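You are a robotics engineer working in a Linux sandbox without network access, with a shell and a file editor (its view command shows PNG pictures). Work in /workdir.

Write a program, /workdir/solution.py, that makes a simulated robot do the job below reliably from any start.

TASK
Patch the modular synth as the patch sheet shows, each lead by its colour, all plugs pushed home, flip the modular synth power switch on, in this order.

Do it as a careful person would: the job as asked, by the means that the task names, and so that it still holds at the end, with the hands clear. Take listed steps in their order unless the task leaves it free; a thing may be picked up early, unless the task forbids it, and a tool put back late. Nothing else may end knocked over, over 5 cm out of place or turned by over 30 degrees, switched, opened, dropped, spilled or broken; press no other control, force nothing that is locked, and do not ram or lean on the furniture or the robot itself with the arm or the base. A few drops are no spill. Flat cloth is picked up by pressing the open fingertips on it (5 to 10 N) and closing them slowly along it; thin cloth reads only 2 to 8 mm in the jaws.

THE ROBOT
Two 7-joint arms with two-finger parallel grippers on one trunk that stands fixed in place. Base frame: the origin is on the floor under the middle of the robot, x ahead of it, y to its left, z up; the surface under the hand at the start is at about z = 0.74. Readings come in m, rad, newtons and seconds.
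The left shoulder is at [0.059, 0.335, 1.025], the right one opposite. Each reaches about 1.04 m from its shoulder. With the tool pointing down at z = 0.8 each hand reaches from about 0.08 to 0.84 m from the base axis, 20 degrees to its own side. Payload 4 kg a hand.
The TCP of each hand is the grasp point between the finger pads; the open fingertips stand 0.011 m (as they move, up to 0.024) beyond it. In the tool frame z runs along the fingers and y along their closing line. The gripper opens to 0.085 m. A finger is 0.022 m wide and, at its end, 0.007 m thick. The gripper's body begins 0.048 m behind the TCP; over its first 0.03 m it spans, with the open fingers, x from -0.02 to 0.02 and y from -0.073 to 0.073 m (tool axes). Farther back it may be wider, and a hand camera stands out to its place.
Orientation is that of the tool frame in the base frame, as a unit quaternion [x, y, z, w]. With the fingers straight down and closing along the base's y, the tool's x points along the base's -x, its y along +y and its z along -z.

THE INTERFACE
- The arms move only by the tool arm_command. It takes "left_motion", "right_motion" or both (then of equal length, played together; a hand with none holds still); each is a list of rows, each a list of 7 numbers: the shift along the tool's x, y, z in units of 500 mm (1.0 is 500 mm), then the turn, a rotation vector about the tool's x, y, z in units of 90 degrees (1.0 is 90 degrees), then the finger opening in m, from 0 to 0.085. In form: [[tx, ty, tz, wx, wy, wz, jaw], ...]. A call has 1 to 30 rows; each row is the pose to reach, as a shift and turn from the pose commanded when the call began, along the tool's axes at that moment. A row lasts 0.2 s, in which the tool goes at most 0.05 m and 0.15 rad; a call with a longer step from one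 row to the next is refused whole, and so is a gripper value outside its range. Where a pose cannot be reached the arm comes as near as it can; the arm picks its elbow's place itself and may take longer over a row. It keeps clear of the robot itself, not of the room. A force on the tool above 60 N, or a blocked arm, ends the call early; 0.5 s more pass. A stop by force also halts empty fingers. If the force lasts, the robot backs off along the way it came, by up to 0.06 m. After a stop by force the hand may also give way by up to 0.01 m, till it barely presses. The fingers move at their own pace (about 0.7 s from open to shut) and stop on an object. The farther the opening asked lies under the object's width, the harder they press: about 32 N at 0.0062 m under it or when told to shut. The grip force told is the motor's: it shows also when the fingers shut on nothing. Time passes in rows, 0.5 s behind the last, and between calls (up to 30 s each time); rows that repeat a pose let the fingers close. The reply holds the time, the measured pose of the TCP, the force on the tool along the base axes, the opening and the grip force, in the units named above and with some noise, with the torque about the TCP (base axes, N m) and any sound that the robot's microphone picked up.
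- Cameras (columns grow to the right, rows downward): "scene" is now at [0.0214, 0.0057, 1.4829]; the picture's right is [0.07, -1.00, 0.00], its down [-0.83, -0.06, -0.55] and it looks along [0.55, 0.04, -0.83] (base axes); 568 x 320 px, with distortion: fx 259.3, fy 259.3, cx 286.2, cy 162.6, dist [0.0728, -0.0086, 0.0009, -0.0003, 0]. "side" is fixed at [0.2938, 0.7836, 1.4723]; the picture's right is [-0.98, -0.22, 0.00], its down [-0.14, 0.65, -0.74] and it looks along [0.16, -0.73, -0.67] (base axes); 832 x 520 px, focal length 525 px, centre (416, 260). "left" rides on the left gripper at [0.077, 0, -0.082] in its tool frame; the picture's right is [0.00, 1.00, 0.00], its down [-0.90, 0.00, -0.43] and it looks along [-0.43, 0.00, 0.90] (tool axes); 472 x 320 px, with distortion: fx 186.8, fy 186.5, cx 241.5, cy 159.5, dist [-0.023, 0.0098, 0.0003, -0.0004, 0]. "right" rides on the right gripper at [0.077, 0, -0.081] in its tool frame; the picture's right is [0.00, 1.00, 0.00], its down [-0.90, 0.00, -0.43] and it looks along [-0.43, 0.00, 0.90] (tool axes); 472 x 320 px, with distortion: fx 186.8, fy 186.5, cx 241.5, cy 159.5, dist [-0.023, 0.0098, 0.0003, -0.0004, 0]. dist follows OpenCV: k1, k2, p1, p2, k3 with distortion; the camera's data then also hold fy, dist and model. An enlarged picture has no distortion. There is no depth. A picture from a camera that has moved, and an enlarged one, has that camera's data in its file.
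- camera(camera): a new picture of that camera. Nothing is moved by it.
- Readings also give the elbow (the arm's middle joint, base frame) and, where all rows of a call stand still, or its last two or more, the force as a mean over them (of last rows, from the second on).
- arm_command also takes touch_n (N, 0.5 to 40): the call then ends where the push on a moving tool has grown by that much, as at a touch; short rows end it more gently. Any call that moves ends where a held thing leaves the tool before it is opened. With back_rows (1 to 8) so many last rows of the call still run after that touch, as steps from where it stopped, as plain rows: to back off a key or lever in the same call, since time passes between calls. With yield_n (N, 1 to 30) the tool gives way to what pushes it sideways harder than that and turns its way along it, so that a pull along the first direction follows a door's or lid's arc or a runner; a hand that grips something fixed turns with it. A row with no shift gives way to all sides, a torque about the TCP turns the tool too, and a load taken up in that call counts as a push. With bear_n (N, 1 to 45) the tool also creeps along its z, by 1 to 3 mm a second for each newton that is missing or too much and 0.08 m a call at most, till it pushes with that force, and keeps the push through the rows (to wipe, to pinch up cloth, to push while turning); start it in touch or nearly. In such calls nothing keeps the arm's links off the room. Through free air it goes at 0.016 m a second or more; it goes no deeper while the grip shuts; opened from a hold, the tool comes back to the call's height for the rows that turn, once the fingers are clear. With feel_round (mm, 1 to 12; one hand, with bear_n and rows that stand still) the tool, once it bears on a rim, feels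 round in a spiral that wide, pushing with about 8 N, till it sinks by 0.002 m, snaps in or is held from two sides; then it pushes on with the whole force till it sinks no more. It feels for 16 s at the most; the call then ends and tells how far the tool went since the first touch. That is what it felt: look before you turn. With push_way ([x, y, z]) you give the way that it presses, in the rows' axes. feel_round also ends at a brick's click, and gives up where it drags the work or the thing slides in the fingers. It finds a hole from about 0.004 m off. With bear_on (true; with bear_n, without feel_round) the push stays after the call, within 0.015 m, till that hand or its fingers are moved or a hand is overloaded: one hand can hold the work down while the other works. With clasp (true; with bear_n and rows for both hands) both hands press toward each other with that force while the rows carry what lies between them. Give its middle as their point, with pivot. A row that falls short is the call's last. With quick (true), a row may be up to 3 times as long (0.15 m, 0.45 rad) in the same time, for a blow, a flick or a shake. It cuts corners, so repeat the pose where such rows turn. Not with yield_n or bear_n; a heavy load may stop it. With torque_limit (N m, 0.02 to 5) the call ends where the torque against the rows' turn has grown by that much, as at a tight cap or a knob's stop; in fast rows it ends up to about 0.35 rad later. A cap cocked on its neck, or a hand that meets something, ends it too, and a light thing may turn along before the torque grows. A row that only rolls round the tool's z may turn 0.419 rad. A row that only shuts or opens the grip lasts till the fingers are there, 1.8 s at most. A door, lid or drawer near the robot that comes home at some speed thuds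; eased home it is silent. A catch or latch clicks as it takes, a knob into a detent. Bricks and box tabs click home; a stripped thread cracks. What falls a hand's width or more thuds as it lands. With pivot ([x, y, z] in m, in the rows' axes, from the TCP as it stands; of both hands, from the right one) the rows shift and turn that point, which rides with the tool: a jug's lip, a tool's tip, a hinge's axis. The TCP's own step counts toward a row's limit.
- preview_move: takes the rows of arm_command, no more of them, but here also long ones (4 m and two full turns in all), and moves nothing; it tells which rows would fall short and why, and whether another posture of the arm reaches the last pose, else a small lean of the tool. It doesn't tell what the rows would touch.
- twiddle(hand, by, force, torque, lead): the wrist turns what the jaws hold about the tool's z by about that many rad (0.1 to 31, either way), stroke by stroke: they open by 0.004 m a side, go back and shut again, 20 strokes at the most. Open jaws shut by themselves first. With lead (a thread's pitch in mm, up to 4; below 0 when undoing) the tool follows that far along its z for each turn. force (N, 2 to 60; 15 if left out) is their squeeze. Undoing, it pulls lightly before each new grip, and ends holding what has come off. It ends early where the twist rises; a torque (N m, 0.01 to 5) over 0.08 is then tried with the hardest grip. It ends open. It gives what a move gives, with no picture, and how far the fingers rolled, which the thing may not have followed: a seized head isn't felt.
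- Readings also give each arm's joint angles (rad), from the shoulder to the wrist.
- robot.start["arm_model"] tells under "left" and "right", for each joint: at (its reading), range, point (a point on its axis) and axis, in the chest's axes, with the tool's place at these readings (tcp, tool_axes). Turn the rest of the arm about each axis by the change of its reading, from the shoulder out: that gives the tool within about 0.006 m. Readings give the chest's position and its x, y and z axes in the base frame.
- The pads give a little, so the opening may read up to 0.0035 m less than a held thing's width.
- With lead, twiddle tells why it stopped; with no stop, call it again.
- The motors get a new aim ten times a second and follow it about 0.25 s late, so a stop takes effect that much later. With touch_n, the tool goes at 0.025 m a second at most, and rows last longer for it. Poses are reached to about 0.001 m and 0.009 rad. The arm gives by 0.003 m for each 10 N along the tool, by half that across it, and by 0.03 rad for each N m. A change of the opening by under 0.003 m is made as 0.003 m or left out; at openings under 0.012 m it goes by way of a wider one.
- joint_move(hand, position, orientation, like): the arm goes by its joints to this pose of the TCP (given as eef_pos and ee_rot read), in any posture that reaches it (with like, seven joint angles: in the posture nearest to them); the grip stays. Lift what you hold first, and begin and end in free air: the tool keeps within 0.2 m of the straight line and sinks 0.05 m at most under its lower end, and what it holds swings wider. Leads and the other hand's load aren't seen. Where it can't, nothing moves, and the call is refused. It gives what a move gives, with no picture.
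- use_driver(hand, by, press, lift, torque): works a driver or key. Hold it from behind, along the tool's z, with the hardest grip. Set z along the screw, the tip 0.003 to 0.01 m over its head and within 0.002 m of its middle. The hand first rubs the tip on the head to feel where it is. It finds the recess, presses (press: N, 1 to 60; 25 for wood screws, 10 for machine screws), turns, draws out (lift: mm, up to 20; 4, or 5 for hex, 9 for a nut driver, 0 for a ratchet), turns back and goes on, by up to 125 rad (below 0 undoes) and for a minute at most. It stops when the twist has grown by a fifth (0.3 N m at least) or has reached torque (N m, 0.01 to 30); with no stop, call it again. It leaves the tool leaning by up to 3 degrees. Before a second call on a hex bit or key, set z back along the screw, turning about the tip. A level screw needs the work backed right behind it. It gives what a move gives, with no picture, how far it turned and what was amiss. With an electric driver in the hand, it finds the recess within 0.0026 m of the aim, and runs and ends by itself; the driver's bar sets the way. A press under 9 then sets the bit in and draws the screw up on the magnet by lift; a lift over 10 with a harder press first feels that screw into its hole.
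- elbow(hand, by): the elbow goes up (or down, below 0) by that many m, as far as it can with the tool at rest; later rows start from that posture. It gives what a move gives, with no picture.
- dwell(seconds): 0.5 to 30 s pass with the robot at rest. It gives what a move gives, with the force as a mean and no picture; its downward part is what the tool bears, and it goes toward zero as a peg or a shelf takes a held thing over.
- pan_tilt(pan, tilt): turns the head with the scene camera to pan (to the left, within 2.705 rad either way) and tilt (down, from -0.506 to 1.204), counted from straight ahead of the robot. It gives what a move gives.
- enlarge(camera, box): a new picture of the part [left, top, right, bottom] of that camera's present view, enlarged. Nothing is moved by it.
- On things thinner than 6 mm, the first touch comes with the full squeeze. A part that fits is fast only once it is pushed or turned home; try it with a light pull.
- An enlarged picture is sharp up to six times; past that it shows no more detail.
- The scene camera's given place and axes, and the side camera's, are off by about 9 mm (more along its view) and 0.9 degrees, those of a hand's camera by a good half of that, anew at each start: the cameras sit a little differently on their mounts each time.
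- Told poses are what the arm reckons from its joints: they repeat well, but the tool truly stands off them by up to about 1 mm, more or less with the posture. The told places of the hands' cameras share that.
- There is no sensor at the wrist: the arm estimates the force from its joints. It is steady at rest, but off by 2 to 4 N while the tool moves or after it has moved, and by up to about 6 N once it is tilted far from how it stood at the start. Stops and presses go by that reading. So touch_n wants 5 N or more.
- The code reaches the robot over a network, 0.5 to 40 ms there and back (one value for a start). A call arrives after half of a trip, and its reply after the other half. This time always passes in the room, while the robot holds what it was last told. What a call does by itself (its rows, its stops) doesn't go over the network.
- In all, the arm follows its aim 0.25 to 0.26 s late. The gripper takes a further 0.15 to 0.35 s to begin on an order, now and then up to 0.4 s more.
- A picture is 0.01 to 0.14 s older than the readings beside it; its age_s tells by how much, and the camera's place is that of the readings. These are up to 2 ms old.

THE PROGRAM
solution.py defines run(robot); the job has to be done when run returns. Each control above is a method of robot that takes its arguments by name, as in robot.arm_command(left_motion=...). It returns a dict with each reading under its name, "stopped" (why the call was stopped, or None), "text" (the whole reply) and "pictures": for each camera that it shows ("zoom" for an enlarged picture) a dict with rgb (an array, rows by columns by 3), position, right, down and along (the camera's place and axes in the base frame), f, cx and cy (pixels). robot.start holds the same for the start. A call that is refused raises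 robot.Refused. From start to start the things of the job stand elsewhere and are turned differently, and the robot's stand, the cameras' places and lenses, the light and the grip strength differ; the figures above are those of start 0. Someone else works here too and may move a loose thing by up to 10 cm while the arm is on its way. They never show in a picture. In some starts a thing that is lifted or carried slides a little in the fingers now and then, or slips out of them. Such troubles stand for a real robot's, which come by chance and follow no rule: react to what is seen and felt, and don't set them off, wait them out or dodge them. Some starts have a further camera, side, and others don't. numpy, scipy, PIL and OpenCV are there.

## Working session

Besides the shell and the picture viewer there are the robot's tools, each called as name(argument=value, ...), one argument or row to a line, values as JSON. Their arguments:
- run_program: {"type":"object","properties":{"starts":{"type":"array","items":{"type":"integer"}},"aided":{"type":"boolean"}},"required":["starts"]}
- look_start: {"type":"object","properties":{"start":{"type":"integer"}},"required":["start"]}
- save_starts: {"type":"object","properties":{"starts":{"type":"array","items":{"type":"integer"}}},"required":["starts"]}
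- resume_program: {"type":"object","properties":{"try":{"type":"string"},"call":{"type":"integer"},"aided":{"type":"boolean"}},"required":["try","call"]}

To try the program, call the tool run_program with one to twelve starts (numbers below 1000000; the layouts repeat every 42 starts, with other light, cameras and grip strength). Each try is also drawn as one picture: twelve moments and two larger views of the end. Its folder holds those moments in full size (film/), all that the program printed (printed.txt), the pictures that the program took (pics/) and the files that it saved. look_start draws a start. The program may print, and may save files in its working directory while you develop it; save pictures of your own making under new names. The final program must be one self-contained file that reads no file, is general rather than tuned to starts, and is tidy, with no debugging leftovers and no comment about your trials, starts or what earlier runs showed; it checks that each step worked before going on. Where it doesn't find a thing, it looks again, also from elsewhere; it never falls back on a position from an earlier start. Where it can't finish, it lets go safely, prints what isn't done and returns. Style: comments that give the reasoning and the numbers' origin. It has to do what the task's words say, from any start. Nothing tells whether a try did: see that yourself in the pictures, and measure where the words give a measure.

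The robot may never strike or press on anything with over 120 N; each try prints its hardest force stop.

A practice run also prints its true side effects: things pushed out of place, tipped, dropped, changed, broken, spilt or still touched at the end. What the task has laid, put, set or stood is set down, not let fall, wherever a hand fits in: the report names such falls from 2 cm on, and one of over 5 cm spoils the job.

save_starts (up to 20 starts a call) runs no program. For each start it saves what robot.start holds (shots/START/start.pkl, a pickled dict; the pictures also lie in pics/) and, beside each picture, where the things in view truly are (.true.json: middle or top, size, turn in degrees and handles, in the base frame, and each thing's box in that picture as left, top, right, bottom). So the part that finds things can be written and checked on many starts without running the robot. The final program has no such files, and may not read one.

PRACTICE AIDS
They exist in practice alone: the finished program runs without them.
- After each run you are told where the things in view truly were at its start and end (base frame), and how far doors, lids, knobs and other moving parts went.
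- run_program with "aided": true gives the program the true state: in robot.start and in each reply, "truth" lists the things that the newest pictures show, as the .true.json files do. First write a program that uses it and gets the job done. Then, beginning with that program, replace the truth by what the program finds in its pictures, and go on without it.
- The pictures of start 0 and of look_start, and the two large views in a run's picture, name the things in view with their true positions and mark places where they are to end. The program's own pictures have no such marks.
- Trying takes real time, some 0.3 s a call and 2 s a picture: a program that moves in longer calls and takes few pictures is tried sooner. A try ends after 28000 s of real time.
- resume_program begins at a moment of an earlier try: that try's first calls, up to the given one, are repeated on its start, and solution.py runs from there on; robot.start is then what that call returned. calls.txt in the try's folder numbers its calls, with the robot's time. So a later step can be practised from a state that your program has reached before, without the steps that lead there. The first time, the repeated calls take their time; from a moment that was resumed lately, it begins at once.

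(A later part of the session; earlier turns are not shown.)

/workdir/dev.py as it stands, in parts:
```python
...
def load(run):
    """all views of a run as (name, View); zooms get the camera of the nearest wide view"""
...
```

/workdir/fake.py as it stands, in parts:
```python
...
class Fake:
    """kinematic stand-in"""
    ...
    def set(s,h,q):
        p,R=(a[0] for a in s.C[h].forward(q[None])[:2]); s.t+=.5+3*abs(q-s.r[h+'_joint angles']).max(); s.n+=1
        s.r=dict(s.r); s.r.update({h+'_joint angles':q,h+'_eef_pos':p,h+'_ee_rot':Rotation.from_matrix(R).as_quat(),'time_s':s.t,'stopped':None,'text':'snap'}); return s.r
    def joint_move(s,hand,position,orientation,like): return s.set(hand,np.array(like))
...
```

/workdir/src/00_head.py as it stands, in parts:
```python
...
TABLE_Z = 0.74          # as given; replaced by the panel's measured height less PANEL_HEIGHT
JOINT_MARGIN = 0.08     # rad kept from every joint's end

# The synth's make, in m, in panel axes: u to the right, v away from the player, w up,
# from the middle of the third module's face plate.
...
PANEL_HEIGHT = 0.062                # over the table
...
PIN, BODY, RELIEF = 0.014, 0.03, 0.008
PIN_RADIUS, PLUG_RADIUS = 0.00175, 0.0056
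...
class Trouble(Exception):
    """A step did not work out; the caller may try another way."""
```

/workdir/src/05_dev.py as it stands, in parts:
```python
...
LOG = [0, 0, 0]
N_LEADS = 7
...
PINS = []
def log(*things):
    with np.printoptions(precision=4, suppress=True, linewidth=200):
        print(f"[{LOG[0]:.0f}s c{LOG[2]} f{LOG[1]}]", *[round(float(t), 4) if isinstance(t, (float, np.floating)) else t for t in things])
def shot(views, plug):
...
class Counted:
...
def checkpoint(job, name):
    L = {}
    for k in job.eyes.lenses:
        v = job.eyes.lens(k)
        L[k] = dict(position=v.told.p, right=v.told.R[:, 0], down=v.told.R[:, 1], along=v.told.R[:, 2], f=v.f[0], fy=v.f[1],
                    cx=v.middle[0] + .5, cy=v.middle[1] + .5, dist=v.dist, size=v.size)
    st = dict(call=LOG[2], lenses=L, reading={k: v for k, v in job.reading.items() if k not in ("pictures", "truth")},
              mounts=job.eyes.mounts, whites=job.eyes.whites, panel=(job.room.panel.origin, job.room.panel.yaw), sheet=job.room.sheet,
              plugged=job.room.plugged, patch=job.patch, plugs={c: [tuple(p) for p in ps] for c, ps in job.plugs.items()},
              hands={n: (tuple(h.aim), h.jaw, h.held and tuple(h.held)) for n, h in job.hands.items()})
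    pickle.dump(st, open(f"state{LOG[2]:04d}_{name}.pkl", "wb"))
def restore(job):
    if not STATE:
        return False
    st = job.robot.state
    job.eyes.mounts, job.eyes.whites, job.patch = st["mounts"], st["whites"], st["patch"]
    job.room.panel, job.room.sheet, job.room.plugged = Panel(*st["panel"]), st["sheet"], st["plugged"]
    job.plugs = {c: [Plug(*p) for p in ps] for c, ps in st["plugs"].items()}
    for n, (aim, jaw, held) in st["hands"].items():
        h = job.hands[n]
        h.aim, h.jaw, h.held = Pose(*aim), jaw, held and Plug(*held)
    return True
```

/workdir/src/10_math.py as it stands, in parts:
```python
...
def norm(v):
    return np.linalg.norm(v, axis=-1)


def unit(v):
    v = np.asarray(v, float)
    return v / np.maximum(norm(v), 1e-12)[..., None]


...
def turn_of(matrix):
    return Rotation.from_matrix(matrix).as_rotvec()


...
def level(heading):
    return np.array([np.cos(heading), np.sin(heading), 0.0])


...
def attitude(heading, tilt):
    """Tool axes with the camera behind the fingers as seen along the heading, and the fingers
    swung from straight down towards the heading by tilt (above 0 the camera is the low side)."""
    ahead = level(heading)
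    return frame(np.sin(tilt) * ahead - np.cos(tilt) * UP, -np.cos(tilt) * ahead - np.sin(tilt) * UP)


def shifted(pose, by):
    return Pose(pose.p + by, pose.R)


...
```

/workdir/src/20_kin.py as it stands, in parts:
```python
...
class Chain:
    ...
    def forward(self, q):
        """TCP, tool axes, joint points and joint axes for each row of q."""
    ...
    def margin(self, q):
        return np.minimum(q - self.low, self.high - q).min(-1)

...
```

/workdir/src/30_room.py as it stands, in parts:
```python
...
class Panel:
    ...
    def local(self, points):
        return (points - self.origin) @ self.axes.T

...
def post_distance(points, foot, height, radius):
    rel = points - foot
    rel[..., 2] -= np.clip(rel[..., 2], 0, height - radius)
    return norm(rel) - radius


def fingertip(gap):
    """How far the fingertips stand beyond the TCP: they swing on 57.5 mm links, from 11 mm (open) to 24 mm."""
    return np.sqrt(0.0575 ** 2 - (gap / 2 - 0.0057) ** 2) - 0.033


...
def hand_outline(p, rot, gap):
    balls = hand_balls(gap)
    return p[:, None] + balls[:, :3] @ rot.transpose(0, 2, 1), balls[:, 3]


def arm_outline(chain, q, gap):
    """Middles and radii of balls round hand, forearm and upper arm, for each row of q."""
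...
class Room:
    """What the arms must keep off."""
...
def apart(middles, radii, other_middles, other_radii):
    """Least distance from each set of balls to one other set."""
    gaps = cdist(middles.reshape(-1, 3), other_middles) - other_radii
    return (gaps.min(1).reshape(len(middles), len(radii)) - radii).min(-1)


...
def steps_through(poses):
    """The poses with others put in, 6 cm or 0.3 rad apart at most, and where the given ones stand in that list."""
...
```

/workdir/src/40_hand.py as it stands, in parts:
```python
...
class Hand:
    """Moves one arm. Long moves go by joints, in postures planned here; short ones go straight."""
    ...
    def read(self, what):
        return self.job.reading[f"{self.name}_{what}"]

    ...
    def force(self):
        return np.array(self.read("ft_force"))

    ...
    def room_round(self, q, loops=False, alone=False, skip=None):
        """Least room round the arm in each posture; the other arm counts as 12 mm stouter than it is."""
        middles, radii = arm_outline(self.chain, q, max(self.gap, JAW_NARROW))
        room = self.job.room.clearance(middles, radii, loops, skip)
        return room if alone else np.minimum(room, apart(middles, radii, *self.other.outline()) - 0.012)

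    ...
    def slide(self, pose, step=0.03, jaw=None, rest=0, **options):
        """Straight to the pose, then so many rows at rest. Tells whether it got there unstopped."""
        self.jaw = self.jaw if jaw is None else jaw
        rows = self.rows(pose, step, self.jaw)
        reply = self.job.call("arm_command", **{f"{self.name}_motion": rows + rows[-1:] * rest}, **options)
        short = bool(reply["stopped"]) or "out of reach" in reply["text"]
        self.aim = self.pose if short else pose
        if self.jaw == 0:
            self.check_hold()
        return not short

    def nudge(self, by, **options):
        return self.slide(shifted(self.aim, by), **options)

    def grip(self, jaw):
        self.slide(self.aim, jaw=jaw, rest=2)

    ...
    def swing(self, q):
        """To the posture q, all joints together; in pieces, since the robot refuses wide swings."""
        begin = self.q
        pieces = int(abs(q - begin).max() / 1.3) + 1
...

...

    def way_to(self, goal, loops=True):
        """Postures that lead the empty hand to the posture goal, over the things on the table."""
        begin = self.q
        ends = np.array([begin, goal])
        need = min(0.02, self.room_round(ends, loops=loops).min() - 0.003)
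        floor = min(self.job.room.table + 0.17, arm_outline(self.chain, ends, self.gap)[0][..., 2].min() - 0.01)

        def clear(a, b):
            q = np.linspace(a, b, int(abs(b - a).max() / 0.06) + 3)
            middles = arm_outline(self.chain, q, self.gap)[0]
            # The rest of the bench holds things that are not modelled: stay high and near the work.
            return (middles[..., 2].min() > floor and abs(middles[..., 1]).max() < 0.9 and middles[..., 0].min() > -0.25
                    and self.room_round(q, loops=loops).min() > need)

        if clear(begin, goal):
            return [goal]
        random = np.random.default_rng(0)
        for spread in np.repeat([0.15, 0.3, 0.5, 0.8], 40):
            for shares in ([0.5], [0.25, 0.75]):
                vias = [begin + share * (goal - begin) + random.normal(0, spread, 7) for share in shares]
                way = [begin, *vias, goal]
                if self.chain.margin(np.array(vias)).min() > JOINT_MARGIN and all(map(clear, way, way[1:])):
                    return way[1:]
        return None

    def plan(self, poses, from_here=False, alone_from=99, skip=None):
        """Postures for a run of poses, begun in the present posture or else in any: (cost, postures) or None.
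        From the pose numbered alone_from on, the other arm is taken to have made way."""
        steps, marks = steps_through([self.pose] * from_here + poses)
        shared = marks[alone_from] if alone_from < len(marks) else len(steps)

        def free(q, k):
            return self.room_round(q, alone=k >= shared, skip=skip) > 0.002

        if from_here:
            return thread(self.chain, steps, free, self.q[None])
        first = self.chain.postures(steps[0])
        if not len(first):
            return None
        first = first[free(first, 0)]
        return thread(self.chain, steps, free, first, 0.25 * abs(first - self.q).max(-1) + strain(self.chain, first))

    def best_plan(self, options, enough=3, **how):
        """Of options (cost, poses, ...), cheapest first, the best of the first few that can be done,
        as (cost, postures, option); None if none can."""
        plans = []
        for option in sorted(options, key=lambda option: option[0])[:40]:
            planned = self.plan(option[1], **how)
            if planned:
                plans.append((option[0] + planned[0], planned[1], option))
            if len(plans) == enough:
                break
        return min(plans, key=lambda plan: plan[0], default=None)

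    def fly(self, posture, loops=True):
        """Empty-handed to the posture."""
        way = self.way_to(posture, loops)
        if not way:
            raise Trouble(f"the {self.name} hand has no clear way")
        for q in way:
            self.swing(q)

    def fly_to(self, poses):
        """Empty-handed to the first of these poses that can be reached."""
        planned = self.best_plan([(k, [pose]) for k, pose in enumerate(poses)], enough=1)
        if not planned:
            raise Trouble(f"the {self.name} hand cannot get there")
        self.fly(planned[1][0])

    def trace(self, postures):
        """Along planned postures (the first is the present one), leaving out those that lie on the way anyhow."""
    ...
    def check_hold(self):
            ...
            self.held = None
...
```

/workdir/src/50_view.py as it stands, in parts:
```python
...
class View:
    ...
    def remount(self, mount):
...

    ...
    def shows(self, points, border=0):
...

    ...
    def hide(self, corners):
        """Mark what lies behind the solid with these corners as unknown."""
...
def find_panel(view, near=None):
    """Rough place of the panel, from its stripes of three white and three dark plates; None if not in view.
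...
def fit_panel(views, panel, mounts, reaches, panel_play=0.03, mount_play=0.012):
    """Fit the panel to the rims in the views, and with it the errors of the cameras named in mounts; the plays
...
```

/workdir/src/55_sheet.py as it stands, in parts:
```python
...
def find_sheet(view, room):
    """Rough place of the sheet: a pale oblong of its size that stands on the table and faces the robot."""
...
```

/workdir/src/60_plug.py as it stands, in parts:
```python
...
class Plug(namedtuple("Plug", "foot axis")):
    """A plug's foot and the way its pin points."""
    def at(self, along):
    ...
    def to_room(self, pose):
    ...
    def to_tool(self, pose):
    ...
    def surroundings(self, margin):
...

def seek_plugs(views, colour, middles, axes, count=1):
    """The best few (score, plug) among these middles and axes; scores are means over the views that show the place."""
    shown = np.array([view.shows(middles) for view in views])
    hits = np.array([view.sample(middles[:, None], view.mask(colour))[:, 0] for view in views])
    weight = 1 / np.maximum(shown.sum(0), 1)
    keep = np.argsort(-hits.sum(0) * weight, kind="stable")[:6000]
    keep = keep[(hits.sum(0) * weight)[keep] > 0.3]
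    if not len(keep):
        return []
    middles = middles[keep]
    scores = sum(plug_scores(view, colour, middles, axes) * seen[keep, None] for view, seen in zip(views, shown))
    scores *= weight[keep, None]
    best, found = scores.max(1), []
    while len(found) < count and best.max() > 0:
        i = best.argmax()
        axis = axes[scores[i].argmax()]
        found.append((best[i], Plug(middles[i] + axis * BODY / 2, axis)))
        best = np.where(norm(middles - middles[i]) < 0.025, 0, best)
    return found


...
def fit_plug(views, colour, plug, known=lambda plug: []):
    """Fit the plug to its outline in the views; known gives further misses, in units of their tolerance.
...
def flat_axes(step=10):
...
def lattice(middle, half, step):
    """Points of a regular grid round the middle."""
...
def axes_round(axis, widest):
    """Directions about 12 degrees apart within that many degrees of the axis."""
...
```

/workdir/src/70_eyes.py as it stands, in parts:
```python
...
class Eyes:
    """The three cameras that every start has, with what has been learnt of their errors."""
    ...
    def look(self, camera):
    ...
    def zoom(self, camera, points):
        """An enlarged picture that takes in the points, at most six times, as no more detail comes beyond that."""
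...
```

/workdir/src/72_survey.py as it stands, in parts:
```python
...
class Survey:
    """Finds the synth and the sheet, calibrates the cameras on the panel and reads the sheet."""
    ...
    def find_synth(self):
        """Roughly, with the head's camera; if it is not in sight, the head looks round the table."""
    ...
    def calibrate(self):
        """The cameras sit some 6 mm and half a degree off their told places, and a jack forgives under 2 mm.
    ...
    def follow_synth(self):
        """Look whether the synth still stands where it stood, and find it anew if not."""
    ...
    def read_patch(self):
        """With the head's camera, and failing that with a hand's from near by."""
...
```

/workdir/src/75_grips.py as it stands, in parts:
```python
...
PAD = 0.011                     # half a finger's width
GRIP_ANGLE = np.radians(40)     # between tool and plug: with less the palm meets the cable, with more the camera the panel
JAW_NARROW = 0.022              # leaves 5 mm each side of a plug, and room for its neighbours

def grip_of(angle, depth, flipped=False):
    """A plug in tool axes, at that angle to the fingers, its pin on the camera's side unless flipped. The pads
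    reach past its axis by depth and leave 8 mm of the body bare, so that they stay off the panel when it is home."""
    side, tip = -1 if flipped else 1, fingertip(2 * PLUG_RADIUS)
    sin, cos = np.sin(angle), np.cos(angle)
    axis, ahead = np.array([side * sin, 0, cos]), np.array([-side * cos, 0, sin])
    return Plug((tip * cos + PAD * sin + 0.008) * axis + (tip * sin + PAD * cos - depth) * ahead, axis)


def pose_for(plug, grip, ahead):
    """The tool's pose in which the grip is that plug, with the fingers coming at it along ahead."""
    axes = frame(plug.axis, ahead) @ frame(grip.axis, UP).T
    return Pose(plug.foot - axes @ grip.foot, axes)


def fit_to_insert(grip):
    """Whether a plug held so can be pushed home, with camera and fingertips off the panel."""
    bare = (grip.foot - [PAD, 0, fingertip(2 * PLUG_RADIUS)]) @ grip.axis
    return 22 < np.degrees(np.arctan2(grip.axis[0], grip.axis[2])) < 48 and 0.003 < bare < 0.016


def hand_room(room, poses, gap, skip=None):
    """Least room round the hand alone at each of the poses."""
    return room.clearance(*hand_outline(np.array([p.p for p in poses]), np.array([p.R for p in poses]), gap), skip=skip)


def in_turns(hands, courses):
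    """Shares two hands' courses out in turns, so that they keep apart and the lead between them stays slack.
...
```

```bash
cd /workdir && cp -r src src_v1 && python - <<'E'
p='src/40_hand.py'; s=open(p).read()
old=s[s.index("    def way_to("):s.index("    def plan(")]
new='''    def way_to(self, goal):
        """Postures that lead the empty hand to the posture goal, over the things on the table; None if there are none."""
        begin, table = self.q, self.job.room.table

        def spare(q):
            """Room to spare: to solid things, to the leads' loops, and to the bench, which holds things that
            are not modelled, so that the arm had better stay high and near the work."""
            middles = arm_outline(self.chain, q, self.gap)[0]
            bench = np.minimum(middles[..., 2] - table - 0.17, np.minimum(0.9 - abs(middles[..., 1]), middles[..., 0] + 0.25))
            return np.c_[self.room_round(q) - 0.02, self.room_round(q, loops=True) - 0.01, bench.min(1)]

        ends = np.array([begin, goal])
        places, short = self.chain.forward(ends)[0], np.minimum(spare(ends), 0) - 0.004

        def clear(a, b):
            # Where an end of the way is short of room, so may be the postures near it.
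            q = np.linspace(a, b, int(abs(b - a).max() / 0.06) + 2)
            away = norm(self.chain.forward(q)[0][:, None] - places)[..., None]
            return (spare(q) > np.minimum((short + [0.08, 0.2, 0.2] * away).min(1), 0)).all()

        if clear(begin, goal):
            return [goal]
        # Else grow ways from both ends through ever wider scattered postures, till one posture joins both.
        trees = [[begin]], [[goal]]
        for spread in np.linspace(0.1, 1.0, 500):
            via = begin + self.job.random.random() * (goal - begin) + self.job.random.normal(0, spread, 7)
            if self.chain.margin(via) < JOINT_MARGIN or not clear(via, via):
                continue
            links = []
            for tree in trees:
                nearest = [tree[0]] + sorted(tree[1:], key=lambda way: norm(way[-1] - via))[:2]
                links.append(next((way for way in nearest if clear(way[-1], via)), None))
                tree += [links[-1] + [via]] if links[-1] else []
            if all(links):
                return links[0][1:] + [via] + links[1][::-1]
        return None

'''
s=s.replace(old,new)
old=s[s.index("    def best_plan("):s.index("    def fly_to(")]
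new='''    def best_plan(self, options, enough=3, **how):
        """Of options (cost, poses, ...), cheapest first, the best of the first few that can be done,
        as (cost, postures, option); None if none can."""
        plans = []
        for option in self.job.ranked(options)[:60]:
            planned = self.plan(option[1], **how)
            if planned:
                plans.append((option[0] + planned[0], planned[1], option))
            if len(plans) == enough:
                break
        return min(plans, key=lambda plan: plan[0], default=None)

    def fly(self, posture):
        """Empty-handed to the posture."""
        way = self.way_to(posture)
        if not way:
            raise Trouble(f"the {self.name} hand has no clear way")
        for q in way:
            self.swing(q)

'''
s=s.replace(old,new)
s=s.replace('''        if self.jaw == 0:
            self.check_hold()
        return not short''','''        if self.jaw == 0:
            self.check_hold()
        return not short''')
open(p,'w').write(s)

p='src/75_grips.py'; s=open(p).read()
old=s[s.index("def grip_of("):s.index("def pose_for(")]
new='''def grip_of(angle, depth, flipped=False, bare=0.008):
    """A plug in tool axes, at that angle to the fingers, its pin on the camera's side unless flipped. The pads
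    reach past its axis by depth and leave so much of the body bare, to stay off the panel when it is home."""
    side, tip = -1 if flipped else 1, fingertip(2 * PLUG_RADIUS)
    sin, cos = np.sin(angle), np.cos(angle)
    axis, ahead = np.array([side * sin, 0, cos]), np.array([-side * cos, 0, sin])
    return Plug((tip * cos + PAD * sin + bare) * axis + (tip * sin + PAD * cos - depth) * ahead, axis)


# For a plug that hangs or stands free: deeper would hide its outline from the other hand's camera.
FREE_GRIP = grip_of(GRIP_ANGLE, 0.009)
# The pads' lowest corners close round the cable's sleeve just behind the body and push on its shoulder.
SHOULDER_GRIP = grip_of(GRIP_ANGLE, 2 * PAD * np.cos(GRIP_ANGLE), bare=BODY + 0.001)


def bare_of(grip):
    """How much of the held plug's body stands out beyond the pads."""
    return (grip.foot - [PAD * np.sign(grip.axis[0]), 0, fingertip(2 * PLUG_RADIUS)]) @ grip.axis


'''
s=s.replace(old,new)
old=s[s.index("def fit_to_insert("):s.index("def hand_room(")]
s=s.replace(old,'')
open(p,'w').write(s)
E
cat > src/80_lead.py <<'E'
# ---------------------------------------------------------------- one lead

HOVER = PIN + 0.012     # height of a plug's foot over the jack while it is lined up
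HANG = 0.4              # of the held plug over the panel, so that the other one dangles above the plugged leads
ENTERED = PIN - 0.003   # a foot lower than this over the jack has its pin in the hole, not on the nut


class Lead:
    """Brings one lead into its two jacks. One hand lifts it by a plug, the other catches the plug that then
    dangles, and each plugs its end in: a plug let go over the panel would land where no hand can take it."""

    def __init__(self, job, colour, jacks):
        self.job, self.eyes, self.room, self.colour = job, job.eyes, job.room, colour
        self.jacks = dict(zip(job.hands.values(), sorted(jacks)))   # the left hand serves the left jack
        self.sight = Sight(job, colour)

    def heading(self, hand, degrees):
        """A level direction, so many degrees from straight onto the panel, coming from the hand's own side."""
        return level(self.room.panel.yaw - hand.side * np.radians(degrees))

    def jack(self, hand):
        return self.room.panel.jack(self.jacks[hand])

    def close_on(self, hand, grip):
        """The body is 11 mm across its flats and 12 mm across its corners."""
        hand.grip(0)
        log("gap", hand.gap, hand.read("finger_force"))
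        if not 0.0095 < hand.gap < 0.0135:
            raise Trouble("the fingers missed the plug")
        hand.held = grip

    # -- taking it up

    def hang_poses(self, hand, grip, degrees, start, farthest=0.6):
        """Up from start till the lead hangs free, then across to over its jacks, as far as the arms reach at that
        height. The tool leans 30 degrees, so the cable leaves the plug towards the other hand and hangs there."""
        ahead, lean = self.heading(hand, degrees), np.arccos(grip.axis[2]) - np.radians(30)
        over = np.mean([self.jack(each) for each in self.jacks], 0) - 0.06 * ahead
        poses = []
        for (x, y, _), limit in ((start, farthest), (over, 0.53)):
            foot = np.array([np.clip(x, 0.36, limit), np.clip(y, -0.45, 0.45), self.room.panel.origin[2] + HANG])
            plug = Plug(foot, -np.cos(lean) * UP - np.sin(lean) * ahead)
            poses.append(pose_for(plug, grip, np.cos(lean) * ahead - np.sin(lean) * UP))
        return poses

    def hangs(self, hand, grip, start, and_insert):
        """Options (cost, poses) to hold the lead up; with and_insert they go on to the jack."""
        onward = self.insertions(hand, grip)[:2] if and_insert else [(0, [])]
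        return [(cost + abs(degrees - 55) / 30 + 8 * (0.67 - farthest), self.hang_poses(hand, grip, degrees, start, farthest) + poses)
                for degrees in (55, 75, 35, 15) for farthest in (0.67, 0.6, 0.53) if farthest == 0.67 or farthest < start[0]
                for cost, poses, *_ in onward]

    def pick_options(self, hand, plug):
        """The grip that also inserts is best. Next to the case only steeper ones fit, at the price of a second catch."""
        options = []
        for degrees, flipped in ((40, False), (65, False), (90, False), (90, True), (65, True)):
            grip = grip_of(np.radians(degrees), PLUG_RADIUS - 0.001, flipped)
            pose = pose_for(plug, grip, -UP)
            room = hand_room(self.room, [pose], JAW_NARROW)[0]
            lift = [shifted(pose, 0.09 * UP), pose, shifted(pose, 0.06 * UP)]
            if room < 0.002 or not hand.plan(lift, alone_from=0):
                continue
            cost = flipped + 100 * max(0, 0.012 - room) + 4 * max(0, -hand.side * plug.foot[1]) + self.sight.crowding.get(id(plug), 0)
            for and_insert in {degrees == 40, False}:
                options += [(cost + more + 5 * (not and_insert), lift + poses, hand, plug, grip)
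                            for more, poses in self.hangs(hand, grip, plug.foot, and_insert)]
        return options

    def pick(self):
        plugs = self.sight.find_loose()
        plans = [hand.best_plan([option for plug in plugs for option in self.pick_options(hand, plug)], alone_from=0)
                 for hand in self.jacks]
        if not any(plans):
            raise Trouble("no hand can get at the lead")
        cost, postures, (_, poses, hand, plug, grip) = min(filter(None, plans), key=lambda plan: plan[0])
        log("pick", hand.name, cost, plug, grip.axis, len(poses))
        self.job.park(hand.other)
        hand.grip(JAW_NARROW)
        hand.fly(postures[0])
        for height in (0.03, 0.012):
            plug = self.sight.look_again(hand, plug)
            hand.slide(shifted(pose_for(plug, grip, -UP), height * UP))
        hand.nudge(-0.017 * UP, touch_n=5)
        log("touch", hand.pose.p - pose_for(plug, grip, -UP).p, bool(self.job.reading["stopped"]), hand.force)
        hand.nudge(0.0015 * UP)     # closing, the fingertips move forward by about 1 mm
        self.close_on(hand, grip)
        hand.nudge(0.06 * UP, step=0.015)

    def hang(self, hand):
        start = hand.held.to_room(hand.pose).foot
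        rise = [shifted(hand.pose, 0.1 * UP)] if abs(self.room.panel.local(start)[1]) < 0.1 and start[2] < self.room.table + 0.15 else []
        for and_insert in (True, False):
            planned = hand.best_plan([(cost, rise + poses) for cost, poses in self.hangs(hand, hand.held, start, and_insert)],
                                     2, from_here=True, alone_from=len(rise) + 3)
            if planned:
                return hand.trace(planned[1][:steps_through([hand.pose] + planned[2][1])[1][len(rise) + 2] + 1])
        raise Trouble("the lead cannot be held up")

    def catch(self, hand):
        holder = hand.other
        self.job.call("dwell", seconds=3.5)     # the swing dies in about 5 s
        self.sight.check_grip(holder)
        near = holder.held.to_room(holder.pose).at(-BODY) + 0.055 * unit(holder.pose.R[:, 2] * [1, 1, 0]) - 0.26 * UP
        plug = self.sight.dangling(["scene", holder.name, hand.name], near, (0.09, 0.09, 0.06), 0.004)
        if not plug:
            raise Trouble("the dangling plug is not to be seen")
        log("dangles", plug.at(-BODY / 2) - near)
        # If the holder's own grip is no good for the jack, this hand will have to hold the lead up in its turn.
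        onward = self.insertions(hand, FREE_GRIP)[:4] if self.can_insert(holder) else self.hangs(hand, FREE_GRIP, plug.foot, True)
        options = []
        for degrees, (cost, poses, *_) in itertools.product((75, 55, 95, 30), onward):
            ahead = self.heading(hand, degrees)
            pose = pose_for(plug, FREE_GRIP, ahead)
            options.append((cost + abs(degrees - 75) / 30, [shifted(pose, -0.07 * pose.R[:, 2]), pose, *poses], ahead))
        planned = hand.best_plan(options, alone_from=2)
        if not planned:
            raise Trouble("the dangling plug cannot be reached")
        ahead = planned[2][2]
        log("catch", hand.name, planned[0], ahead)
        self.room.dangling = plug.at(PIN)
        try:
            hand.fly(planned[1][0])
        finally:
            self.room.dangling = None
        hand.grip(0.036)
        pose = pose_for(self.sight.settled(["scene", hand.name], plug), FREE_GRIP, ahead)
        hand.slide(shifted(pose, -0.04 * pose.R[:, 2]))
        hand.slide(pose, step=0.015)
        self.close_on(hand, FREE_GRIP)

    def let_dangle(self, hand):
        """The hands trade heights, and this one lets its plug go where it will hang, to catch it anew."""
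        holder = hand.other
        start = holder.held.to_room(holder.pose).foot
        for and_insert in (True, False):
            for _, poses in self.job.ranked(self.hangs(holder, holder.held, start, and_insert))[:8]:
                if not holder.plan(poses, from_here=True, alone_from=0):
                    continue
                rise = holder.plan(poses[:2], from_here=True, alone_from=0)[1]
                for aside, drop in ((0.1, 0.17), (0.14, 0.13), (0.16, 0.08)):
                    low = poses[1].p - aside * self.heading(hand, 90) + 0.03 * self.heading(hand, 0) - drop * UP
                    step_back = shifted(hand.pose, -0.06 * self.heading(hand, 90))
                    sink = hand.plan([step_back, Pose(low, hand.pose.R)], from_here=True, alone_from=0)
                    if sink and self.move_in_turns((holder, hand), (rise, sink[1])):
                        log("let dangle", hand.name, aside)
                        return self.let_go(hand, 0.05)
        raise Trouble("the hands cannot trade heights")

    def move_in_turns(self, hands, courses):
        turns = in_turns(hands, courses)
        for hand, postures in turns or []:
            hand.trace(postures)
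        return bool(turns)

    def let_go(self, hand, jaw=JAW_NARROW):
        hand.held = None
        hand.grip(jaw)
        hand.nudge(-0.07 * hand.aim.R[:, 2], step=0.02)

    # -- bringing it to the jacks

    def stances(self, hand, grip, height):
        """(cost, pose, heading) with a plug so held at that height over the hand's jack, the clearest first."""
        jack, stances = self.jacks[hand], []
        others = [self.room.panel.jack(other) for other in self.room.plugged if other != jack]
        for degrees in range(-30, 121, 15):
            ahead = self.heading(hand, degrees)
            pose = pose_for(Plug(self.jack(hand) + height * UP, -UP), grip, ahead)
            if hand_room(self.room, [pose], 2 * PLUG_RADIUS, jack)[0] < 0.002 or not len(hand.chain.postures(pose)):
                continue
            # A plugged lead stands up from its plug for some 90 mm before it bends over.
            middles, radii = hand_outline(pose.p[None], pose.R[None], JAW_NARROW)
            cables = [(post_distance(middles, other, 0.11, 0.003) - radii).min() for other in others]
            stances.append((abs(degrees - 60) / 45 + sum(60 * max(0, 0.025 - room) for room in cables), pose, ahead))
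        return sorted(stances, key=lambda stance: stance[0])

    def insertions(self, hand, grip):
        """Options (cost, poses, heading) to bring the held plug down over its jack, and in till it stands by itself."""
        if not 15 < np.degrees(np.arctan2(grip.axis[0], grip.axis[2])) < 55:
            return []
        return [(cost, [shifted(pose, 0.14 * UP - 0.02 * ahead), shifted(pose, (HOVER - 0.006) * UP), pose], ahead)
                for cost, pose, ahead in self.stances(hand, grip, 0.006)]

    def can_insert(self, hand):
        return bool(hand.best_plan(self.insertions(hand, hand.held), 1, from_here=True, alone_from=0))

    def watch_posts(self, hand, worker_ahead):
        """Options (cost, poses) for the hand to look across the other's work, low, from in front of the case."""
        panel = self.room.panel
        jack = self.jack(hand.other)
        target, u = jack + 0.02 * UP, panel.local(jack)[0]
        options = []
        for aside, v, w, degrees in itertools.product((0.1, 0.13, 0.16), (-0.105, -0.135), (0.09, 0.125), (90, 70)):
            ahead = self.heading(hand, degrees)
            pose = Pose(panel.place([u - hand.side * aside, v, w]), attitude(np.arctan2(ahead[1], ahead[0]), GRIP_ANGLE))
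            lens = self.eyes.lens(hand.name, pose)
            sight, line = unit((target - lens.p) * [1, 1, 0]), np.linspace(lens.p, target, 40)
            hidden = sum(post_distance(line, panel.jack(other), 0.06, 0.007).min() < 0.004 for other in self.room.plugged)
            # Its own fingers hide what lies straight ahead, and two lines of sight tell most at right angles.
            cost = (3 * hidden + 3 * (sight @ ahead > np.cos(np.radians(13))) + 4 * (sight @ worker_ahead) ** 2
                    + 10 * norm(target - lens.p) + 10 * w)
            if len(hand.chain.postures(pose)):
                options.append((cost, [shifted(pose, (0.19 - w) * UP), pose]))
        return options

    def bring_both(self):
        """One plug to over its jack, the other hand to where it can watch. Gives the first hand."""
        for hand in sorted(self.jacks, key=lambda hand: self.jacks[hand][1]):
            for cost, poses, ahead in self.job.ranked(self.insertions(hand, hand.held))[:5]:
                if not hand.plan(poses, from_here=True, alone_from=0):
                    continue
                course = hand.plan(poses[:2], from_here=True, alone_from=0)[1]
                for _, post in self.job.ranked(self.watch_posts(hand.other, ahead))[:12]:
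                    watch = hand.other.plan(post, from_here=True, alone_from=0)
                    if watch and self.move_in_turns((hand, hand.other), (course, watch[1])):
                        log("bring", hand.name, cost, ahead, self.room.panel.local(post[-1].p))
                        return hand
        raise Trouble("the hands cannot bring the lead to its jacks")

    def bring_second(self, hand):
        _, _, (_, poses, ahead) = hand.best_plan(self.insertions(hand, hand.held), from_here=True, alone_from=0)
        course = hand.plan(poses[:2], from_here=True, alone_from=0)[1]
        watcher, outlines = hand.other, arm_outline(hand.chain, course, hand.gap)

        def makes_way(post):
            middles, radii = hand_outline(post.p[None], post.R[None], JAW_NARROW)
            return apart(*outlines, middles[0], radii).min() > 0.012

        posts = [(cost, post[1:]) for cost, post in self.watch_posts(watcher, ahead) if makes_way(post[1])]
        watch = watcher.best_plan(posts, from_here=True)
        log("second", hand.name, ahead, watch and self.room.panel.local(watch[2][1][-1].p))
        if watch:
            watcher.trace(watch[1])
        if not watch or hand.room_round(course).min() < 0:
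            self.job.withdraw(watcher)
            self.job.park(watcher)
        hand.trace(course)

    # -- plugging it in

    def line_up(self, hand):
        """The pin upright and 5 mm over the jack; a jack takes a pin that is up to 1.8 mm off."""
        for _ in range(3):
            plug = self.sight.at_jack(hand)
            goal = pose_for(Plug(self.jack(hand) + (PIN + 0.005) * UP, -UP), hand.held, hand.pose.R[:, 2])
            log("align", (plug.at(PIN) - self.jack(hand)) * 1e3, plug.axis)
            hand.correct(goal)
            if norm((plug.at(PIN) - self.jack(hand))[:2]) + 0.03 * norm(plug.axis[:2]) < 0.003:
                return

    def height(self, hand):
        """Of the held plug's foot over its jack."""
        plug = self.sight.at_jack(hand)
        log("height", (plug.foot - self.jack(hand)) * 1e3, plug.axis)
        return plug.foot[2] - self.jack(hand)[2]

    def insert(self, hand):
        self.sight.mounts, snaps = {}, self.job.snaps
        self.line_up(hand)
        hand.nudge(-0.011 * UP, touch_n=7)      # the first 6 mm of the jack take about 3 N
        height = self.height(hand)
        if height > ENTERED:
            hand.slide(hand.aim, rest=4, bear_n=12, feel_round=5, push_way=(-UP @ hand.aim.R).tolist())
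            log("felt", self.job.reading["stopped"])
            height = self.height(hand)
        if height > ENTERED:
            hand.nudge(0.015 * UP)
            raise Trouble("the pin does not find the jack")
        # A plug that slides in the pads lets the hand sink further than itself: stop 3 mm over the panel.
        spare = hand_room(self.room, [hand.pose], hand.gap, self.jacks[hand])[0] - 0.001
        home = self.job.snaps > snaps or self.push(hand, min(height + 0.003, spare))
        height = self.height(hand)
        self.room.plugged[self.jacks[hand]] = self.colour
        self.let_go(hand)
        if not home or height > 0.003:
            self.press_home(hand, max(height, 0))

    def push(self, hand, travel):
        """Down in steps of 3 mm, 35 N at most, till the jack's spring is heard to snap; then the push is taken off."""
        snaps, floor, unloaded = self.job.snaps, hand.pose.p[2] - travel, hand.force[2]
        for _ in range(12):
            hand.nudge(-0.003 * UP, step=0.0015, rest=2)
            log("push", (hand.pose.p[2] - floor) * 1e3, hand.force, self.job.snaps - snaps)
            if self.job.snaps > snaps or hand.pose.p[2] < floor or hand.force[2] - unloaded > 35:
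                break
        hand.slide(hand.pose)
        return self.job.snaps > snaps

    def reach_for(self, hand, grip, height):
        """The open fingers round the plug that stands in the hand's jack."""
        options = []
        for cost, pose, _ in self.stances(hand, grip, height):
            back = shifted(pose, -0.07 * pose.R[:, 2])
            options.append((cost + 2 * norm(turn_of(hand.pose.R.T @ pose.R)), [shifted(back, 0.11 * UP), back, pose]))
        planned = hand.best_plan([(cost, poses[1:]) for cost, poses in options if norm(poses[1].p - hand.pose.p) < 0.08],
                                 1, from_here=True, skip=self.jacks[hand])
        hand.grip(JAW_NARROW)
        if planned:
            hand.slide(planned[2][1][0])
        else:
            self.job.withdraw(hand)
            planned = hand.best_plan(options, skip=self.jacks[hand])
            if not planned:
                raise Trouble("the plug in the jack cannot be reached")
            hand.fly(planned[1][0])
            hand.trace(planned[1][:steps_through(planned[2][1])[1][1] + 1])
        hand.slide(planned[2][1][-1], step=0.015)

    def press_home(self, hand, height):
        """Where friction alone would not carry the push, the pads bear on the plug's shoulder."""
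        self.reach_for(hand, SHOULDER_GRIP, height)
        hand.grip(0)
        log("shoulder", hand.gap)
        if hand.gap > 0.003:
            self.push(hand, height + 0.005)
        self.let_go(hand)

    def unplug(self, hand):
        """The other plug is lost or badly held: begin anew from this one, whose place is known."""
        self.reach_for(hand, FREE_GRIP, 0)
        self.close_on(hand, FREE_GRIP)
        hand.nudge(0.035 * UP, step=0.003)
        del self.room.plugged[self.jacks[hand]]

    # -- the whole

    def step(self):
        holding = [hand for hand in self.jacks if hand.held is not None]
        to_go = [hand for hand, jack in self.jacks.items() if jack not in self.room.plugged]
        if len(to_go) == 1:
            hand = to_go[0]
            if hand.held is None or not self.can_insert(hand):
                return self.unplug(hand.other)
            self.bring_second(hand)
            checkpoint(self.job, "insert2")  #DEV
            self.insert(hand)
        elif not holding:
            self.pick()
        elif len(holding) == 1:
            self.hang(holding[0])
            self.catch(holding[0].other)
        else:
            for hand in holding:
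                self.sight.check_grip(hand)
                if not self.can_insert(hand):
                    return self.let_dangle(hand)
            first = self.bring_both()
            checkpoint(self.job, "insert1")  #DEV
            self.insert(first)

    def patch(self):
        """Each step goes by what the hands hold and what is plugged, so after a trouble it just goes on from there."""
        self.job.troubles = 0
        for _ in range(30):
            if all(jack in self.room.plugged for jack in self.jacks.values()):
                break
            checkpoint(self.job, self.colour)  #DEV
            try:
                self.step()
            except Trouble as trouble:
                log("TROUBLE", trouble)
                self.job.troubles += 1
                if self.job.troubles > TRIES:
                    raise
                self.job.collect_hands()
        for hand in self.jacks:
            self.job.withdraw(hand)


E
cat > src/78_sight.py <<'E'
# ---------------------------------------------------------------- seeing one lead

class Sight:
    """Finds the plugs of one colour: on the table, in the air and in the fingers."""

    def __init__(self, job, colour):
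        self.job, self.eyes, self.room, self.colour = job, job.eyes, job.room, colour
        self.mounts = {}    # the hand cameras' errors in the arms' present postures
        self.crowding = {}

    def lying(self, view, near, half, count=1):
        """Plugs that lie flat at the height of near, as (score, plug)."""
        found = seek_plugs([view], self.colour, lattice(near, (*half, 0), 0.0025), flat_axes(), count)
        return [(score, fit_plug([view], self.colour, plug, lambda p: [(p.foot[2] - near[2]) / 0.0003, p.axis[2] / 0.02])[0])
                for score, plug in found if score > 0.85]

    def find_loose(self):
        """Go over the table in enlarged pictures of the head's camera; if need be, with the hands out of the way."""
        panel = self.room.panel
        for parked in (False, True):
            found = []
            for u, v in itertools.product((-0.28, 0.05, 0.38), (-0.13, 0.15)):
                near = panel.place([u, v, PLUG_RADIUS - PANEL_HEIGHT])
                found += self.lying(self.eyes.zoom("scene", lattice(near, (0.12, 0.2, 0), 0.04)), near, (0.17, 0.24), 3)
            plugs = []
            for score, plug in sorted(found, key=lambda item: -item[0]):
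                if len(plugs) < 2 and all(norm(plug.foot - other.foot) > 0.03 for other in plugs):
                    plugs.append(plug)
            log("loose", [(round(s, 2), p.foot) for s, p in found])
            if len(plugs) == 2 or parked and plugs:
                return plugs
            for hand in self.job.hands.values():
                self.job.park(hand)
        raise Trouble("the lead is not to be seen")

    def look_again(self, hand, plug):
        """The lying plug, as the hand's own camera sees it from above."""
        found = self.lying(self.eyes.zoom(hand.name, plug.surroundings(0.05)), plug.at(-BODY / 2), (0.025, 0.025))
        log("lying", [(s, p.foot - plug.foot, p.axis) for s, p in found])
        if not found or found[0][1].axis @ plug.axis < 0.95:
            raise Trouble("the plug is not where it was")
        return found[0][1]

    def dangling(self, cameras, near, half, step):
        """The best hanging plug in a box, from those cameras that look at it; None unless two of them agree."""
        box = lattice(near, np.add(half, 0.03), 0.01)
        views = [self.eyes.zoom(camera, box) for camera in cameras if self.eyes.lens(camera).shows(near, 10)]
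        found = seek_plugs(views, self.colour, lattice(near, half, step), axes_round(-UP, 40)) if len(views) > 1 else []
        if not found or found[0][0] < 0.55:
            log("in_air none", len(views), found)
            return None
        plug, agree, unsure = fit_plug(views, self.colour, found[0][1])
        log("in_air", found[0][0], plug.foot, plug.axis, agree, PINS, unsure * 1e3)
        shot(views, plug)  #DEV
        return plug if sorted(agree)[-2] >= 8 else None

    def settled(self, cameras, plug):
        """The dangling plug, once two looks find it in the same place."""
        near, plug = plug.at(-BODY / 2), None
        for _ in range(6):
            before, plug = plug, self.dangling(cameras, near, (0.03,) * 3, 0.003)
            if plug and before and norm(plug.foot - before.foot) < 0.0025:
                return plug
            self.job.call("dwell", seconds=0.6 if plug and not before else 2.0)
        raise Trouble("the dangling plug is not to be seen at rest")

    def in_hand(self, hand, views):
        """Measure the held plug. It lies in the plane between the pads, but may have slid or turned in it."""
        pose, was = hand.pose, hand.held
        for view in views:
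            aside = (view.p - pose.p) @ pose.R[:, 1]
            if abs(aside) > 0.015:      # the nearer finger hides part of it; 2 mm are added for the arm's error
                finger = itertools.product((-0.013, 0.013), np.sign(aside) * np.array([PLUG_RADIUS, 0.013]), (-0.04, 0.027))
                view.hide(pose.p + np.array(list(finger)) @ pose.R.T)
        middles = pose.p + lattice(np.array([0, 0, 0.022]), (0.026, 0.002, 0.026), 0.002) @ pose.R.T
        found = seek_plugs(views, self.colour, middles, flat_axes(6)[:, [0, 2, 1]] @ pose.R.T,
                           like=was.to_room(pose))

        def between_pads(plug):
            # What the views cannot tell (one camera alone sees no depth) stays as it was.
            grip = plug.to_tool(pose)
            return [grip.at(-BODY / 2)[1] / 0.0015, grip.axis[1] / 0.02, *(grip.foot - was.foot) / 0.003, *(grip.axis - was.axis) / 0.1]

        if found:
            plug, agree, unsure = fit_plug(views, self.colour, found[0][1], between_pads)
            grip = plug.to_tool(pose)
            log("in_hand", hand.name, found[0][0], grip.foot * 1e3, np.degrees(np.arctan2(grip.axis[0], grip.axis[2])), grip.axis[1], agree, PINS, unsure * 1e3, hand.gap)
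            shot(views, plug)  #DEV
            if max(agree) >= 16:
                hand.held = grip
        return hand.held.to_room(pose)

    def check_grip(self, hand):
        hand.check_hold()
        around = hand.held.to_room(hand.pose).surroundings(0.035)
        self.in_hand(hand, [self.eyes.zoom(camera, around) for camera in (hand.name, "scene")])

    def at_jack(self, hand):
        """The held plug as both hands' cameras show it. Their poses are set right on the panel itself,
        so that the arms' own errors of about 1 mm drop out."""
        around = hand.held.to_room(hand.pose).surroundings(0.03)
        views = []
        for camera in self.job.hands:
            if self.eyes.lens(camera).shows(around.mean(0), 10):
                if camera not in self.mounts:
                    usual = self.eyes.mounts[camera]
                    _, fitted, agreed = fit_panel([self.eyes.look(camera)], self.room.panel, {camera: usual}, (0.004, 0.002), 1e-6, 0.002)
                    log("registered", camera, (fitted[camera] - usual) * 1e3, agreed)
                    self.mounts[camera] = fitted[camera] if agreed > 0.3 else usual
                views.append(self.eyes.zoom(camera, around))
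                views[-1].remount(self.mounts[camera])
        return self.in_hand(hand, views)


E
python - <<'E'
p='src/60_plug.py'; s=open(p).read()
s=s.replace('''def seek_plugs(views, colour, middles, axes, count=1):
    """The best few (score, plug) among these middles and axes; scores are means over the views that show the place."""''','''def seek_plugs(views, colour, middles, axes, count=1, like=None):
    """The best few (score, plug) among these middles and axes; scores are means over the views that show the place.
    Where the pictures leave it open, the plug that is most like the given one wins."""''')
s=s.replace('''    best, found = scores.max(1), []
''','''    if like:
        scores -= 6 * norm(middles - like.at(-BODY / 2))[:, None] + 0.2 * norm(axes - like.axis)
    best, found = scores.max(1), []
''')
open(p,'w').write(s)
p='src/40_hand.py'; s=open(p).read()
s=s.replace('''    def grip(self, jaw):''','''    def correct(self, goal):
        """From the measured pose to the goal: what the arm stands off its aim stays the same over a short way."""
        self.slide(Pose(goal.p + self.aim.p - self.pose.p, goal.R @ self.pose.R.T @ self.aim.R), step=0.01)

    def grip(self, jaw):''')
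open(p,'w').write(s)
p='src/00_head.py'; s=open(p).read()
s=s.replace("JOINT_MARGIN = 0.08     # rad kept from every joint's end\n","JOINT_MARGIN = 0.08     # rad kept from every joint's end\nTRIES = 6               # troubles borne with one lead before it is given up\n")
open(p,'w').write(s)
p='src/05_dev.py'; s=open(p).read()
s=s.replace(", plugs={c: [tuple(p) for p in ps] for c, ps in job.plugs.items()}","").replace('''    job.plugs = {c: [Plug(*p) for p in ps] for c, ps in st["plugs"].items()}\n''','')
open(p,'w').write(s)
E
cat > src/90_job.py <<'E'
# ---------------------------------------------------------------- the job

def patching_order(patch):
    """Leads whose jacks lie behind those of others come first, as the hands come from the front."""
    left, order = dict(patch), []

    def shuts_in(colour):
        behind = sum(c == column and r < row for column, row in left[colour] for jacks in left.values() for c, r in jacks)
        return behind, sum(row for _, row in left[colour])

    while left:
        order.append(min(left, key=shuts_in))
        del left[order[-1]]
    return order


class Job:
    def __init__(self, robot):
        self.robot, self.reading, self.room = robot, robot.start, Room()
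        self.hands = {name: Hand(self, name) for name in ("left", "right")}
        left, right = self.hands.values()
        left.other, right.other = right, left
        self.eyes = Eyes(self)
        self.survey = Survey(self)
        self.random = np.random.default_rng(0)
        self.troubles = 0   # with the present lead
        self.snaps = 0      # heard so far

    def call(self, control, **arguments):
        self.reading = getattr(self.robot, control)(**arguments)
        self.snaps += "snap" in self.reading["text"].partition("heard")[2]
        LOG[0] = self.reading["time_s"]  #DEV
        if "heard" in self.reading["text"]: log("HEARD", self.reading["text"].partition("heard")[2].split("\n")[0])  #DEV
        return self.reading

    def ranked(self, options):
        """Options (cost, ...), cheapest first. After troubles the costs are shaken up, so as to try other ways."""
        return sorted(((cost + self.random.uniform(0, max(0, self.troubles - 1)), *rest) for cost, *rest in options),
                      key=lambda option: option[0])

    def park(self, hand):
        """Beside the synth and out of the head camera's way, turned as it will be to catch a plug."""
        x, y = (0.42, 0.0) if self.room.panel is None else self.room.panel.place([0.04, -0.08, 0])[:2]
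        place = np.array([np.clip(x, 0.36, 0.45), 0.6 * y + 0.33 * hand.side, 1.12])
        if norm(hand.pose.p - place) > 0.03:
            hand.fly_to([Pose(place, attitude(-hand.side * np.radians(degrees), np.radians(20))) for degrees in (80, 55, 20)])

    def withdraw(self, hand):
        """Up and back, out from between the leads."""
        rise = self.room.table + 0.27 - hand.pose.p[2]
        if rise > 0.01:
            planned = hand.best_plan([(k, [shifted(hand.pose, share * rise * (UP - back * hand.pose.R[:, 2] * [1, 1, 0]))])
                                      for k, (share, back) in enumerate(itertools.product((1, 0.6), (0.4, 0, 1, -0.4)))], 1, from_here=True)
            if planned:
                hand.trace(planned[1])
            else:
                hand.nudge(0.05 * UP)

    def collect_hands(self):
        """After a trouble: empty hands open and come away."""
        for hand in self.hands.values():
            if hand.gap < 0.002:
                hand.held = None
        for hand in self.hands.values():
            if hand.held is None:
                hand.grip(max(hand.jaw, JAW_NARROW))
                hand.nudge(-0.04 * hand.aim.R[:, 2])
                self.withdraw(hand)

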